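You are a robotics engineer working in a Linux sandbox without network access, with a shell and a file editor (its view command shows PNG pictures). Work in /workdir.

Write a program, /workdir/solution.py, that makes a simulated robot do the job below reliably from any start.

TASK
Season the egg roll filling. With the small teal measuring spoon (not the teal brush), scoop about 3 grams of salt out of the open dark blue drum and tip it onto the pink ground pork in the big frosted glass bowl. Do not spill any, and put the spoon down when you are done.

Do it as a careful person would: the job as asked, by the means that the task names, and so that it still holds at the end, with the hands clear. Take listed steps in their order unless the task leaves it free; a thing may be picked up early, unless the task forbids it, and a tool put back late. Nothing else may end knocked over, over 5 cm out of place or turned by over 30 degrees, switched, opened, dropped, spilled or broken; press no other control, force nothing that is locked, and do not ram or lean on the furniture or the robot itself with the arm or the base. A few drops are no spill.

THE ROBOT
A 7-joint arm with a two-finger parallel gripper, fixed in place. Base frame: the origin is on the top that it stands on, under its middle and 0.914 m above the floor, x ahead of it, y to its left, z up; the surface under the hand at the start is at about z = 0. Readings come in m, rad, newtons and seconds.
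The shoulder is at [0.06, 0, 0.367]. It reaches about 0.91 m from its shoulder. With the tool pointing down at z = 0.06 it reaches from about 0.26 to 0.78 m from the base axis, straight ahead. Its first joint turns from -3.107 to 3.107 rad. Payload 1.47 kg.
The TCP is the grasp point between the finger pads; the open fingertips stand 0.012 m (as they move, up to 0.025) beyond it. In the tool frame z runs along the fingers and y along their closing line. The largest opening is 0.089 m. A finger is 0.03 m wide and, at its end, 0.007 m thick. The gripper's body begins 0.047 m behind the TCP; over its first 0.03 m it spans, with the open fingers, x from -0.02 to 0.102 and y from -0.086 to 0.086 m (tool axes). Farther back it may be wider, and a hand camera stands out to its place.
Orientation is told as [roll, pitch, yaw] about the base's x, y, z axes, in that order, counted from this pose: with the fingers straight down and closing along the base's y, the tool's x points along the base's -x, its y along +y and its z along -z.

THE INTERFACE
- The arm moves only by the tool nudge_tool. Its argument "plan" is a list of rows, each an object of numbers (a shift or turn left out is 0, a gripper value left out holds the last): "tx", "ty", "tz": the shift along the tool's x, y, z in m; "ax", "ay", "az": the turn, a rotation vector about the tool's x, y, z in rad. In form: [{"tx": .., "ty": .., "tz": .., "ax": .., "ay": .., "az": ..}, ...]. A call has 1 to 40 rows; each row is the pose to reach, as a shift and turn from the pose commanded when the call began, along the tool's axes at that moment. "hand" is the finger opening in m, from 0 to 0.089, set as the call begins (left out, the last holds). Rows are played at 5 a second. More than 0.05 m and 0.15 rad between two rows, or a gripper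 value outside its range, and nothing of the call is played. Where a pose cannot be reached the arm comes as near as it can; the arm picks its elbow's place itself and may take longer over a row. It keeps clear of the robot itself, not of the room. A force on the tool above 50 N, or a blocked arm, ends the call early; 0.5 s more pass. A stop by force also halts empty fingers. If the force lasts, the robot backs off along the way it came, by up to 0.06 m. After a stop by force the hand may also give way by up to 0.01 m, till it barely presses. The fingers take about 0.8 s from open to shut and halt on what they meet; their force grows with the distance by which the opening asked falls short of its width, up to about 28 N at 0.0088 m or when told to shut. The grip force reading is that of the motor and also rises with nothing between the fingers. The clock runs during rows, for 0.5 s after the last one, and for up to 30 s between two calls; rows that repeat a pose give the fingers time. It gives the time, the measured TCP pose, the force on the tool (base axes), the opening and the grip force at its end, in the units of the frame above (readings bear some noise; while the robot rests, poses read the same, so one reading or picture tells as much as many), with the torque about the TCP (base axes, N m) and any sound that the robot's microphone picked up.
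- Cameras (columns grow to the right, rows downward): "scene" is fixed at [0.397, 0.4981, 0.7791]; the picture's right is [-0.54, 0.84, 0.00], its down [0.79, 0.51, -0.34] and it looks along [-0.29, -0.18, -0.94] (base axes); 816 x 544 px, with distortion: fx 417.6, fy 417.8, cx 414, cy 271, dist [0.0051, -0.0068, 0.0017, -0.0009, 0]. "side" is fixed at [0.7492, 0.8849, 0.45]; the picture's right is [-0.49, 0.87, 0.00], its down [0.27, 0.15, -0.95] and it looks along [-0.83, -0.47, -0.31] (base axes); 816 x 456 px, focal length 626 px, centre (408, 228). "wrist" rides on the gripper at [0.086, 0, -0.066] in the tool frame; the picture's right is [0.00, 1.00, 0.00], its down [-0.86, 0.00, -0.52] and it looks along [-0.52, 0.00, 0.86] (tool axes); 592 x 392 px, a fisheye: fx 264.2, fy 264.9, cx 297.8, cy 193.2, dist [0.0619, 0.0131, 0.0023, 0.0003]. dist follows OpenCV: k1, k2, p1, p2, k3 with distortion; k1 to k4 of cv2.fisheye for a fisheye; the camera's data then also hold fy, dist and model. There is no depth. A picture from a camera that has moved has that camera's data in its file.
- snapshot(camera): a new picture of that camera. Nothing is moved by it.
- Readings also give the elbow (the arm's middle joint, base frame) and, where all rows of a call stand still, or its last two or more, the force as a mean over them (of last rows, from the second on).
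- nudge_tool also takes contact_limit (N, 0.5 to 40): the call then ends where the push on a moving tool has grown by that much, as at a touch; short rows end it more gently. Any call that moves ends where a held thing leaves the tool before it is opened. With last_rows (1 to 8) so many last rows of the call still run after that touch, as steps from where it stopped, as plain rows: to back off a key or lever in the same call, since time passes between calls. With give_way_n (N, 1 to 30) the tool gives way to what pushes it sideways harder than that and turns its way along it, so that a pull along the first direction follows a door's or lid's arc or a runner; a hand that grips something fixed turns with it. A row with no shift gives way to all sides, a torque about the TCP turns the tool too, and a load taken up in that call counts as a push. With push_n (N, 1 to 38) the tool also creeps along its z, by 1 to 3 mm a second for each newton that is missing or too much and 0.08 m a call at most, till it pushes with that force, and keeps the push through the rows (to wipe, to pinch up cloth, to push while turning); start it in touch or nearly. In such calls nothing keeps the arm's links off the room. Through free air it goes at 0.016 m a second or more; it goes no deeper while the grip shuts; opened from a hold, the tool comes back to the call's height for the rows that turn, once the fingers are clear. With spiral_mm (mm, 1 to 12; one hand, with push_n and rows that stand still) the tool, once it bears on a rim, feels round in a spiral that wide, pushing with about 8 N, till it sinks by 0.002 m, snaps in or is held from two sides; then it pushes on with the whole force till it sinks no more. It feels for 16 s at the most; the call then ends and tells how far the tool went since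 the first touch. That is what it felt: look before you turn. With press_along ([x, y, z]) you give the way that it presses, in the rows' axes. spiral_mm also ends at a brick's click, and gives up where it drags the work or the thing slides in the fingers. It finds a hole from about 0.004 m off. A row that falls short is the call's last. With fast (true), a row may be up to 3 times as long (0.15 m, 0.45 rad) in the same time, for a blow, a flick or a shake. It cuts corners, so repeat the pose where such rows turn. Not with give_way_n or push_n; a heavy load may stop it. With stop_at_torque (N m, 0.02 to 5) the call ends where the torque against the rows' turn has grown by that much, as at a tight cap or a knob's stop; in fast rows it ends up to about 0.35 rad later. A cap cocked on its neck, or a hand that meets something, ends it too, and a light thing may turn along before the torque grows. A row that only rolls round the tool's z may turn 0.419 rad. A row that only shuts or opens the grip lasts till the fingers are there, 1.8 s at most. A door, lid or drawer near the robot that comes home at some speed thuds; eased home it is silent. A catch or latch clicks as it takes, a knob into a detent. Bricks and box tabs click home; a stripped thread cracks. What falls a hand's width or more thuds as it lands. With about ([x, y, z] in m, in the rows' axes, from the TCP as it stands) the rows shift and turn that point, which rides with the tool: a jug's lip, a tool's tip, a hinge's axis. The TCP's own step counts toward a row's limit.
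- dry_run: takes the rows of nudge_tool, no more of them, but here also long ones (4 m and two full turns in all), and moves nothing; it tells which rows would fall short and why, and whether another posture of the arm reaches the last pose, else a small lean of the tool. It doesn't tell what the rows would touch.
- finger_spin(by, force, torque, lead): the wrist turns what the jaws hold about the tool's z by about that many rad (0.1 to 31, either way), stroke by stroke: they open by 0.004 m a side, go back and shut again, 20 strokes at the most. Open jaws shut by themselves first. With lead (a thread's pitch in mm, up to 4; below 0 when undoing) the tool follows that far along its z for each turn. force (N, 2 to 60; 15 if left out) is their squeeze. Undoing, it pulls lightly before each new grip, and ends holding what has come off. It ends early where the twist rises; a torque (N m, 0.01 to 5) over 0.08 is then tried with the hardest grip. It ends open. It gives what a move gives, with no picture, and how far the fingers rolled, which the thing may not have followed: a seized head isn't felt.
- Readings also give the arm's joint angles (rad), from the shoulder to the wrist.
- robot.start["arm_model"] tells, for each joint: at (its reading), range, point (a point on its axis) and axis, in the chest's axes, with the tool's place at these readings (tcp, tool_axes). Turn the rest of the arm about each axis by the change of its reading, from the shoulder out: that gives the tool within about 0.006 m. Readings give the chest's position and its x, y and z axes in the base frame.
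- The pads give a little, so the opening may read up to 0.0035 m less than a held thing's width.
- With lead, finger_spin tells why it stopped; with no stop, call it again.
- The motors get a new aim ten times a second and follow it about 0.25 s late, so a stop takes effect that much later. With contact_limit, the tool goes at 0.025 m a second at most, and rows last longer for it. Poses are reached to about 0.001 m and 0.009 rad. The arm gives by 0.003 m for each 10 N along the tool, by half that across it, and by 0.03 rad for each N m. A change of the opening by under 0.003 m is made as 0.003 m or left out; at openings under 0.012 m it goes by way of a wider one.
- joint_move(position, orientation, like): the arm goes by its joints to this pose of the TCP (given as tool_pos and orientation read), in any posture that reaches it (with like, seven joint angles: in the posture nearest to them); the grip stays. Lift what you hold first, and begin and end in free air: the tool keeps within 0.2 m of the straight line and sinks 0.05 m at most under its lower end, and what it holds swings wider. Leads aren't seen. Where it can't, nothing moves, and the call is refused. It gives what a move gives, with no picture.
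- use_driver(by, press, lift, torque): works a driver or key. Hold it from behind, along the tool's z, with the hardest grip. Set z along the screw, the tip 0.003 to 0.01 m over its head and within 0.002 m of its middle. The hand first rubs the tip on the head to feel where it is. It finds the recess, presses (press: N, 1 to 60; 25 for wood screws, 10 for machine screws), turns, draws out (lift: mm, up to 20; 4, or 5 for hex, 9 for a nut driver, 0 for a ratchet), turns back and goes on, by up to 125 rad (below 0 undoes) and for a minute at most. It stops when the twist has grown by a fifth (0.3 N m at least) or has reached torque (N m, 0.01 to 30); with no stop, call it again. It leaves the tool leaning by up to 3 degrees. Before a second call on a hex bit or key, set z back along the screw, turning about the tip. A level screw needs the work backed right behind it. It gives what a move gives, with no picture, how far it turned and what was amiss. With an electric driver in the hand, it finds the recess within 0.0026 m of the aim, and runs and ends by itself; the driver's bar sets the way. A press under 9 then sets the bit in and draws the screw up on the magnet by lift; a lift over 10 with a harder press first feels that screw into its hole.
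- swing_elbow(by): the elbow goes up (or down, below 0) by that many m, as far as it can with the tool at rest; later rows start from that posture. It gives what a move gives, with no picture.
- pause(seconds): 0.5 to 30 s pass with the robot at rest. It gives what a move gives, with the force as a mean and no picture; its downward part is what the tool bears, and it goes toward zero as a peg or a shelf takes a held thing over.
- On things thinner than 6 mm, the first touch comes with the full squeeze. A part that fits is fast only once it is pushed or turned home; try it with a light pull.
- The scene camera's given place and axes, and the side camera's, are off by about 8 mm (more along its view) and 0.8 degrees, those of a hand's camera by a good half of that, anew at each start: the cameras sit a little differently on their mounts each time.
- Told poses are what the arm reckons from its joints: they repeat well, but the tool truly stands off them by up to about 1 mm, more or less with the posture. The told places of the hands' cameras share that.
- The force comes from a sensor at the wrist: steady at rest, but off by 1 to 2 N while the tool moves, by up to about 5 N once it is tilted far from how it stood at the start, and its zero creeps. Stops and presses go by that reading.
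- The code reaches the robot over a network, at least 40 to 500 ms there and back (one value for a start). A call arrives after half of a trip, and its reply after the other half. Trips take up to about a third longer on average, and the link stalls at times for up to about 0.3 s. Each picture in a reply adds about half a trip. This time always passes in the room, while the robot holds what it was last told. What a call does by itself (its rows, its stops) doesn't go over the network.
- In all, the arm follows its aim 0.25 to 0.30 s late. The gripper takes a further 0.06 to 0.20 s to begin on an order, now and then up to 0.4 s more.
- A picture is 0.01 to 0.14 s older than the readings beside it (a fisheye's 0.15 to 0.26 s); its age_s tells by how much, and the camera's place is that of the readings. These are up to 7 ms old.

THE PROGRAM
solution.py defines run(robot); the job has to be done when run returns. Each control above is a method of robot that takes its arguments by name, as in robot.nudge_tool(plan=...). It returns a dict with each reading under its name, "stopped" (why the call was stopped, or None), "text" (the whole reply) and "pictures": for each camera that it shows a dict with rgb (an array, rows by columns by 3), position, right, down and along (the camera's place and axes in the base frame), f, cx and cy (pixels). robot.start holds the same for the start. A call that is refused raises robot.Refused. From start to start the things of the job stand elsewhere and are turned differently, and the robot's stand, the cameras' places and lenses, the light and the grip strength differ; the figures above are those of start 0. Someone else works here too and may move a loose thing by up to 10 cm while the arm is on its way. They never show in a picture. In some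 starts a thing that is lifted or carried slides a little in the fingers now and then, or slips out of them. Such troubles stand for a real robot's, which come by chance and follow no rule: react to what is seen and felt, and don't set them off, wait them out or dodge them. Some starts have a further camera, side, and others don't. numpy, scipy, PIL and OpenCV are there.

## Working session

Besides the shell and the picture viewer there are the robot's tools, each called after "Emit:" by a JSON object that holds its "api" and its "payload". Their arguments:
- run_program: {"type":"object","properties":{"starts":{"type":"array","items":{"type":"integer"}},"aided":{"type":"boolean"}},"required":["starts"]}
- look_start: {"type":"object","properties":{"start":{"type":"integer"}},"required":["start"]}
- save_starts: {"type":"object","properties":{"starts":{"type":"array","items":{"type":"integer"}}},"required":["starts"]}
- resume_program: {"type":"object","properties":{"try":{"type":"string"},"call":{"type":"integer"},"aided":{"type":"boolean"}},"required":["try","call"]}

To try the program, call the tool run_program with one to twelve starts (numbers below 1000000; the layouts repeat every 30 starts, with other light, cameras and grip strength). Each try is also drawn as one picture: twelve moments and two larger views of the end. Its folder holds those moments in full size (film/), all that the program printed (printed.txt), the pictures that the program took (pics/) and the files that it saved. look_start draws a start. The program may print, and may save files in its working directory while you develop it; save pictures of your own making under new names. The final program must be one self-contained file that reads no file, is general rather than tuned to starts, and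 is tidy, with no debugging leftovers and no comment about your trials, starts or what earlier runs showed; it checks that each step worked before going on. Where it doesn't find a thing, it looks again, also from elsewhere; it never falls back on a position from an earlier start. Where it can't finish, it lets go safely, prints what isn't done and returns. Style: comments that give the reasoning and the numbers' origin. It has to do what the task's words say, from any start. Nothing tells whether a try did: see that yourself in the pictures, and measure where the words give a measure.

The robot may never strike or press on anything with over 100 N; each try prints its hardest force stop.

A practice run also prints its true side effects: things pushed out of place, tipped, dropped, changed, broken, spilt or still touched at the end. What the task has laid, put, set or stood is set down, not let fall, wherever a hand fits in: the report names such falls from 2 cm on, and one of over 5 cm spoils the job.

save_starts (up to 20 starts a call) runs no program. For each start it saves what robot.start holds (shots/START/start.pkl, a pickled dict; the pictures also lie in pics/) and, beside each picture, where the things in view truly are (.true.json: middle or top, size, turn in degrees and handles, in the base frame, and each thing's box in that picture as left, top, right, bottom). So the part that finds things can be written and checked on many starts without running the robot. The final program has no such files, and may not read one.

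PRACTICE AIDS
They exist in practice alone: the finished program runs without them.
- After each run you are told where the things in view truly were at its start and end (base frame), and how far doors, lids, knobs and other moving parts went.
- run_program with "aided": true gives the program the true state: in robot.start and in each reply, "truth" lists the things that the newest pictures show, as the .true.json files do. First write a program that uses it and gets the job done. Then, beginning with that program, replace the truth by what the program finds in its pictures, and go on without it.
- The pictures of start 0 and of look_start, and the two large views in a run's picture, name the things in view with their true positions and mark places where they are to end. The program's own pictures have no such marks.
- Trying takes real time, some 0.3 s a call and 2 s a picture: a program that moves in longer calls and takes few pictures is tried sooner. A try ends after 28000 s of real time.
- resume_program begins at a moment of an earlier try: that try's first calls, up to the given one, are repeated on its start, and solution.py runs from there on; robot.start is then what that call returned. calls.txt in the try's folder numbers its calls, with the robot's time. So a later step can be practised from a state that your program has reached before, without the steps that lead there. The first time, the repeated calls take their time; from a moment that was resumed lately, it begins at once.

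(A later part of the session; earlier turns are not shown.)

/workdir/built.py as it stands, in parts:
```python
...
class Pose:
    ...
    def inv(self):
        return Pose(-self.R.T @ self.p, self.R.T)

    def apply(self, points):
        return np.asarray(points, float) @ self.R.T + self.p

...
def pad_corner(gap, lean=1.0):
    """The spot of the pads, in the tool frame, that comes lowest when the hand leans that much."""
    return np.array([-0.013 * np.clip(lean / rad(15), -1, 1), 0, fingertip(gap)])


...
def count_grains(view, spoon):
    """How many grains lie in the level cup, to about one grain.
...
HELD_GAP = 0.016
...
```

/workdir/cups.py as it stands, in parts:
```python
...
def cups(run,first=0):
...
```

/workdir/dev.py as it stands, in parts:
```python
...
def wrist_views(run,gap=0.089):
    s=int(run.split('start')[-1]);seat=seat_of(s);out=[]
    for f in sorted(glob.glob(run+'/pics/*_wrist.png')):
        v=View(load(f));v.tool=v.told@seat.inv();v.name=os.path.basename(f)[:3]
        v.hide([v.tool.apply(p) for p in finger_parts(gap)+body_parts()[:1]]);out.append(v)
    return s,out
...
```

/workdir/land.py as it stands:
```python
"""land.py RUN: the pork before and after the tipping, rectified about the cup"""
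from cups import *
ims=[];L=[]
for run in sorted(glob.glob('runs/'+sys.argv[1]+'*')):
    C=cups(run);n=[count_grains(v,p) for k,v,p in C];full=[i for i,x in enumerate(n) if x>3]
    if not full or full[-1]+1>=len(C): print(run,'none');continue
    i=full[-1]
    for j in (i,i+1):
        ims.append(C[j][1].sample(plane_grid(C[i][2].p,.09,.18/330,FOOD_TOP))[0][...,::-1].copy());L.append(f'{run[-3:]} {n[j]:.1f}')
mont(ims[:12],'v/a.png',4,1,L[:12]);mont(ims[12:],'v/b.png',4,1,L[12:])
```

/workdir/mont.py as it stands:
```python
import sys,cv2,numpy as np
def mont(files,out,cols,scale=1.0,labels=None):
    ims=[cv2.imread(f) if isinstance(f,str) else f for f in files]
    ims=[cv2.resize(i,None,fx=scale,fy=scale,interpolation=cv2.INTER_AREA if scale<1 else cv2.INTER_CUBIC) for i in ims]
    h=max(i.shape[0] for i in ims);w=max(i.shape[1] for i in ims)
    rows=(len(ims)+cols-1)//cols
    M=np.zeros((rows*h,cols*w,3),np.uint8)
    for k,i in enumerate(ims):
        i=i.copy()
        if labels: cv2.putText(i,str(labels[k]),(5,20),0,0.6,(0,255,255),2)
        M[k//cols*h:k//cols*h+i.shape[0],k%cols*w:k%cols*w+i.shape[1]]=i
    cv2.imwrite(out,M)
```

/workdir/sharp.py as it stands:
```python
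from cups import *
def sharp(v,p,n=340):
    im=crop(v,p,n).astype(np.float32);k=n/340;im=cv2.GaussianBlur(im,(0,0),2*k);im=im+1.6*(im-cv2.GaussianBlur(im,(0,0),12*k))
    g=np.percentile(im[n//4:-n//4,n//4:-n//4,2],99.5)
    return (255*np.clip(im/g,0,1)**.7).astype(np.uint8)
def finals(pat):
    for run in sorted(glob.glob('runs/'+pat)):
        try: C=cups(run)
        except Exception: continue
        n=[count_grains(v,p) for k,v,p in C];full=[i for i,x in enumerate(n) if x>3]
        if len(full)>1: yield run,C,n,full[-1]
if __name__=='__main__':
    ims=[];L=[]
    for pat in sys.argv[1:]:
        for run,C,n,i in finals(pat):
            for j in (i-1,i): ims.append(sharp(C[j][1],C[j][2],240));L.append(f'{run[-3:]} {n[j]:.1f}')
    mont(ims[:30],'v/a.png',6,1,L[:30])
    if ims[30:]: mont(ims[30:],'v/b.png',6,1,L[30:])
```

View /workdir/runs/060_start216/film.png

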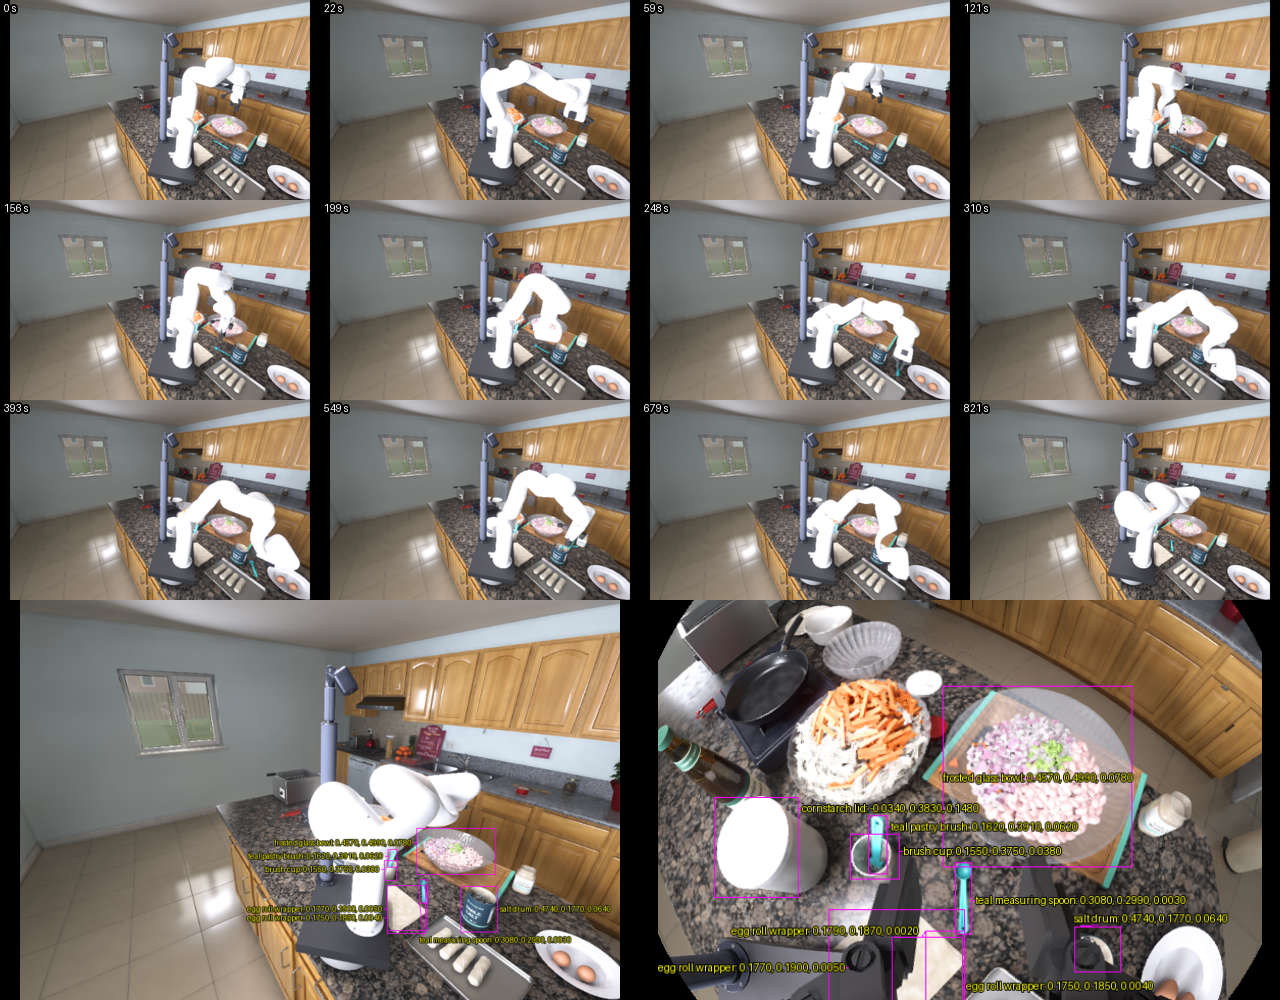

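```bash
cd /workdir && cat > z1.py <<'EOF'
from cups import *
run='runs/'+sys.argv[1]
calls=[l.split() for l in open(run+'/calls.txt')];snaps=[(int(c[0]),float(c[1])) for c in calls if c[-1]=='snapshot']
s,V=wrist_views(run,.015);V=V[-len(snaps):];off=len(wrist_views(run,.015)[1])-len(snaps)
C={k-off:(v,p) for k,v,p in cups(run)}
for i,v in enumerate(V):
    if i<12: continue
    x=''
    if i in C:
        w,p=C[i];hold=w.tool.inv()@p;x=f'cup {p.p.round(3)} n {count_grains(w,p):.1f} back {-hold.inv().apply(pad_corner(HELD_GAP))[0]:.3f}'
    print(v.name,snaps[i],v.tool.p.round(3),x)
EOF
timeout 570 python z1.py 060_start216
```

```text
057 (47, 96.1) [0.341 0.291 0.165] 
068 (55, 119.2) [0.312 0.28  0.162] 
077 (62, 132.0) [0.357 0.261 0.156] 
082 (66, 139.8) [0.358 0.262 0.05 ] cup [0.321 0.286 0.007] n 0.0 back 0.059
092 (75, 154.1) [0.357 0.262 0.155] 
113 (87, 177.1) [0.331 0.261 0.163] 
122 (95, 197.2) [0.334 0.291 0.162] 
143 (105, 214.1) [0.315 0.275 0.161] 
162 (121, 255.8) [0.593 0.129 0.162] 
170 (128, 265.8) [0.57  0.085 0.158] 
174 (132, 273.8) [0.57  0.084 0.053] cup [0.614 0.164 0.022] n 0.0 back 0.082
184 (141, 287.6) [0.57  0.084 0.158] 
193 (149, 297.9) [0.567 0.079 0.158] 
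197 (153, 305.6) [0.567 0.078 0.053] cup [0.613 0.161 0.016] n 0.0 back 0.083
205 (160, 316.6) [0.567 0.078 0.158] cup [0.613 0.161 0.143] n 0.0 back 0.086
209 (164, 324.5) [0.519 0.097 0.187] cup [0.475 0.176 0.161] n 0.0 back 0.084
214 (168, 339.2) [0.518 0.098 0.187] cup [0.48  0.165 0.159] n 7.6 back 0.070
219 (172, 353.8) [0.511 0.106 0.186] cup [0.483 0.162 0.159] n 8.3 back 0.054
228 (180, 371.4) [0.525 0.136 0.188] cup [0.475 0.177 0.166] n 0.0 back 0.054
238 (189, 393.9) [0.558 0.105 0.161] 
246 (197, 403.9) [0.556 0.077 0.158] 
250 (201, 411.9) [0.555 0.078 0.053] cup [0.568 0.168 0.021] n 0.0 back 0.082
258 (208, 422.9) [0.556 0.077 0.158] cup [0.569 0.167 0.142] n 0.0 back 0.082
262 (212, 429.8) [0.517 0.1   0.188] cup [0.475 0.176 0.163] n 0.0 back 0.081
267 (216, 444.4) [0.515 0.099 0.188] cup [0.473 0.176 0.164] n 6.7 back 0.081
271 (220, 458.7) [0.516 0.099 0.187] cup [0.474 0.176 0.164] n 9.0 back 0.080
276 (224, 473.1) [0.515 0.1   0.187] cup [0.478 0.17  0.16 ] n 14.6 back 0.072
284 (232, 490.7) [0.538 0.127 0.188] cup [0.476 0.176 0.164] n 0.0 back 0.070
289 (236, 496.6) [0.528 0.119 0.187] cup [0.474 0.177 0.164] n 0.0 back 0.070
293 (240, 511.2) [0.528 0.12  0.187] cup [0.474 0.178 0.164] n 6.7 back 0.070
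298 (244, 525.8) [0.528 0.119 0.187] cup [0.478 0.174 0.164] n 8.7 back 0.066
302 (248, 540.1) [0.525 0.121 0.186] cup [0.479 0.171 0.161] n 8.3 back 0.058
307 (252, 554.7) [0.52  0.128 0.187] cup [0.476 0.176 0.163] n 14.1 back 0.056
315 (260, 573.9) [0.526 0.136 0.188] 
321 (265, 583.3) [0.452 0.171 0.382] 
324 (268, 585.4) [0.384 0.179 0.382] 
327 (271, 587.6) [0.41  0.115 0.382] 
335 (279, 602.5) [0.609 0.089 0.156] 
340 (283, 610.1) [0.609 0.09  0.051] 
360 (302, 653.7) [0.597 0.151 0.157] 
367 (309, 666.5) [0.552 0.073 0.159] 
371 (313, 674.6) [0.553 0.074 0.053] cup [0.606 0.148 0.02 ] n 0.0 back 0.082
379 (320, 685.6) [0.552 0.075 0.157] cup [0.605 0.151 0.14 ] n 0.0 back 0.084
383 (324, 693.7) [0.495 0.091 0.187] cup [0.476 0.173 0.161] n 0.0 back 0.078
387 (328, 708.3) [0.494 0.093 0.187] cup [0.475 0.173 0.162] n 13.5 back 0.074
395 (335, 727.6) [0.49  0.095 0.188] cup [0.475 0.172 0.163] n 0.0 back 0.071
399 (339, 734.4) [0.512 0.106 0.187] cup [0.474 0.176 0.164] n 0.0 back 0.071
403 (343, 749.3) [0.513 0.107 0.186] cup [0.477 0.174 0.162] n 5.3 back 0.067
408 (347, 757.4) [0.432 0.111 0.187] cup [0.472 0.175 0.164] n 5.5 back 0.067
412 (351, 771.2) [0.432 0.111 0.187] cup [0.47  0.174 0.164] n 9.0 back 0.064
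416 (355, 777.6) [0.456 0.358 0.203] cup [0.463 0.428 0.175] n 9.5 back 0.062
421 (360, 793.9) [0.455 0.358 0.205] cup [0.461 0.426 0.176] n 0.0 back 0.060
433 (371, 816.6) [0.304 0.279 0.161] 
```

```bash
cd /workdir && sed -n 250,284p runs/060_start216/calls.txt | tr '\n' ';'; python - <<'EOF'
import cv2
from mont import mont
N=['307','315','321','324','327','335']
mont([cv2.resize(cv2.imread(f'runs/060_start216/pics/{n}_wrist.png'),None,fx=1.25,fy=1.25,interpolation=cv2.INTER_CUBIC) for n in N],'v/a.png',2,1,N)
EOF
```

```text
250 553.6 s nudge_tool;251 554.6 s pause;252 554.7 s snapshot;253 555.9 s dry_run;254 557.9 s nudge_tool;255 558.0 s dry_run;256 564.8 s nudge_tool;257 570.6 s nudge_tool;258 572.8 s nudge_tool;259 573.9 s pause;260 573.9 s snapshot;261 576.7 s nudge_tool;262 578.9 s nudge_tool;263 582.2 s joint_move;264 583.2 s pause;265 583.3 s snapshot;266 584.3 s nudge_tool;267 585.4 s pause;268 585.4 s snapshot;269 586.5 s nudge_tool;270 587.5 s pause;271 587.6 s snapshot;272 591.6 s nudge_tool;273 593.2 s nudge_tool;274 596.0 s nudge_tool;275 599.4 s joint_move;276 599.5 s dry_run;277 601.4 s nudge_tool;278 602.5 s pause;279 602.5 s snapshot;280 604.2 s nudge_tool;281 609.0 s nudge_tool;282 610.1 s pause;283 610.1 s snapshot;284 611.0 s nudge_tool;
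```

View /workdir/v/a.png

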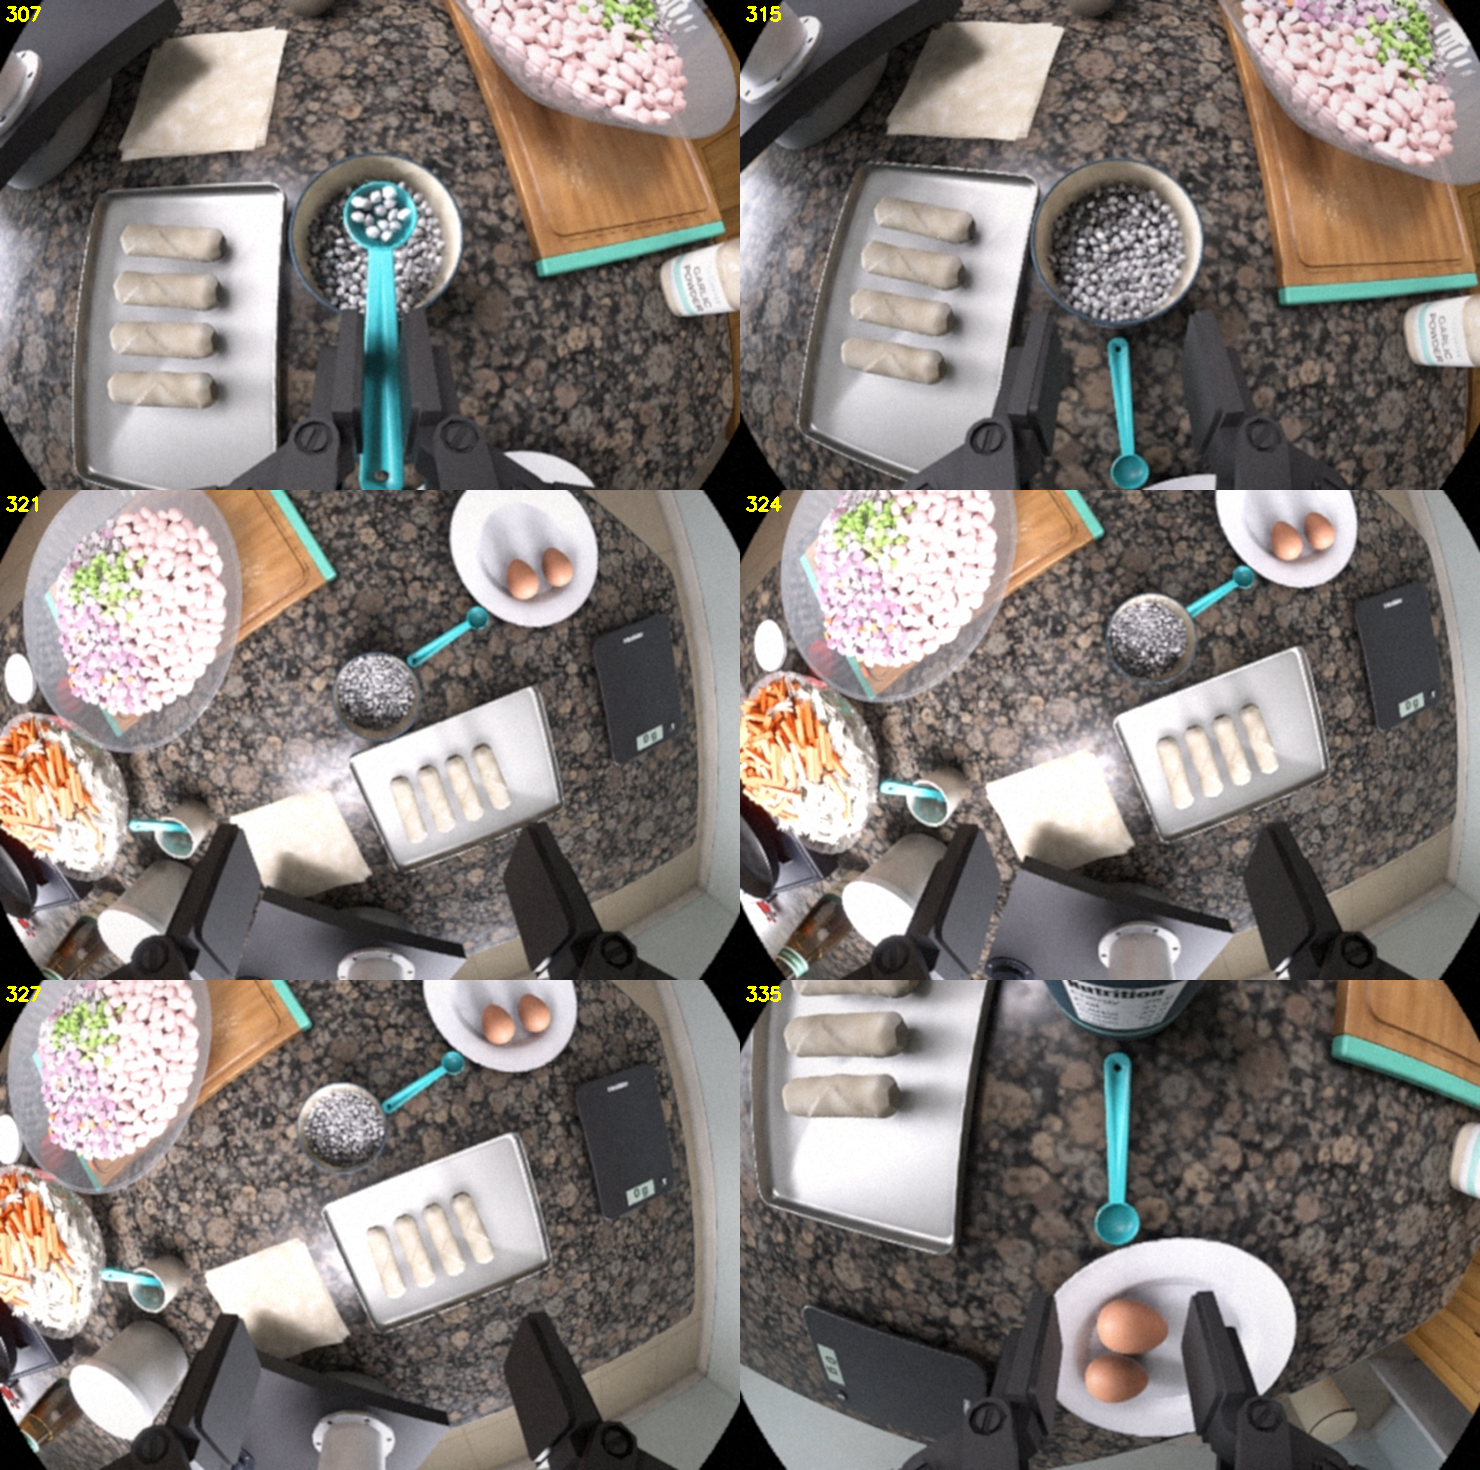

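```bash
cd /workdir && timeout 575 python sharp.py '060*' && cp v/a.png v/c.png && python land.py 060; ls -la v/a.png v/b.png v/c.png
```

```text
-rw-r--r-- 1 agent agent 2323896 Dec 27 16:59 v/a.png
-rw-r--r-- 1 agent agent 2271871 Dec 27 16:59 v/b.png
-rw-r--r-- 1 agent agent 2404383 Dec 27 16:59 v/c.png
```

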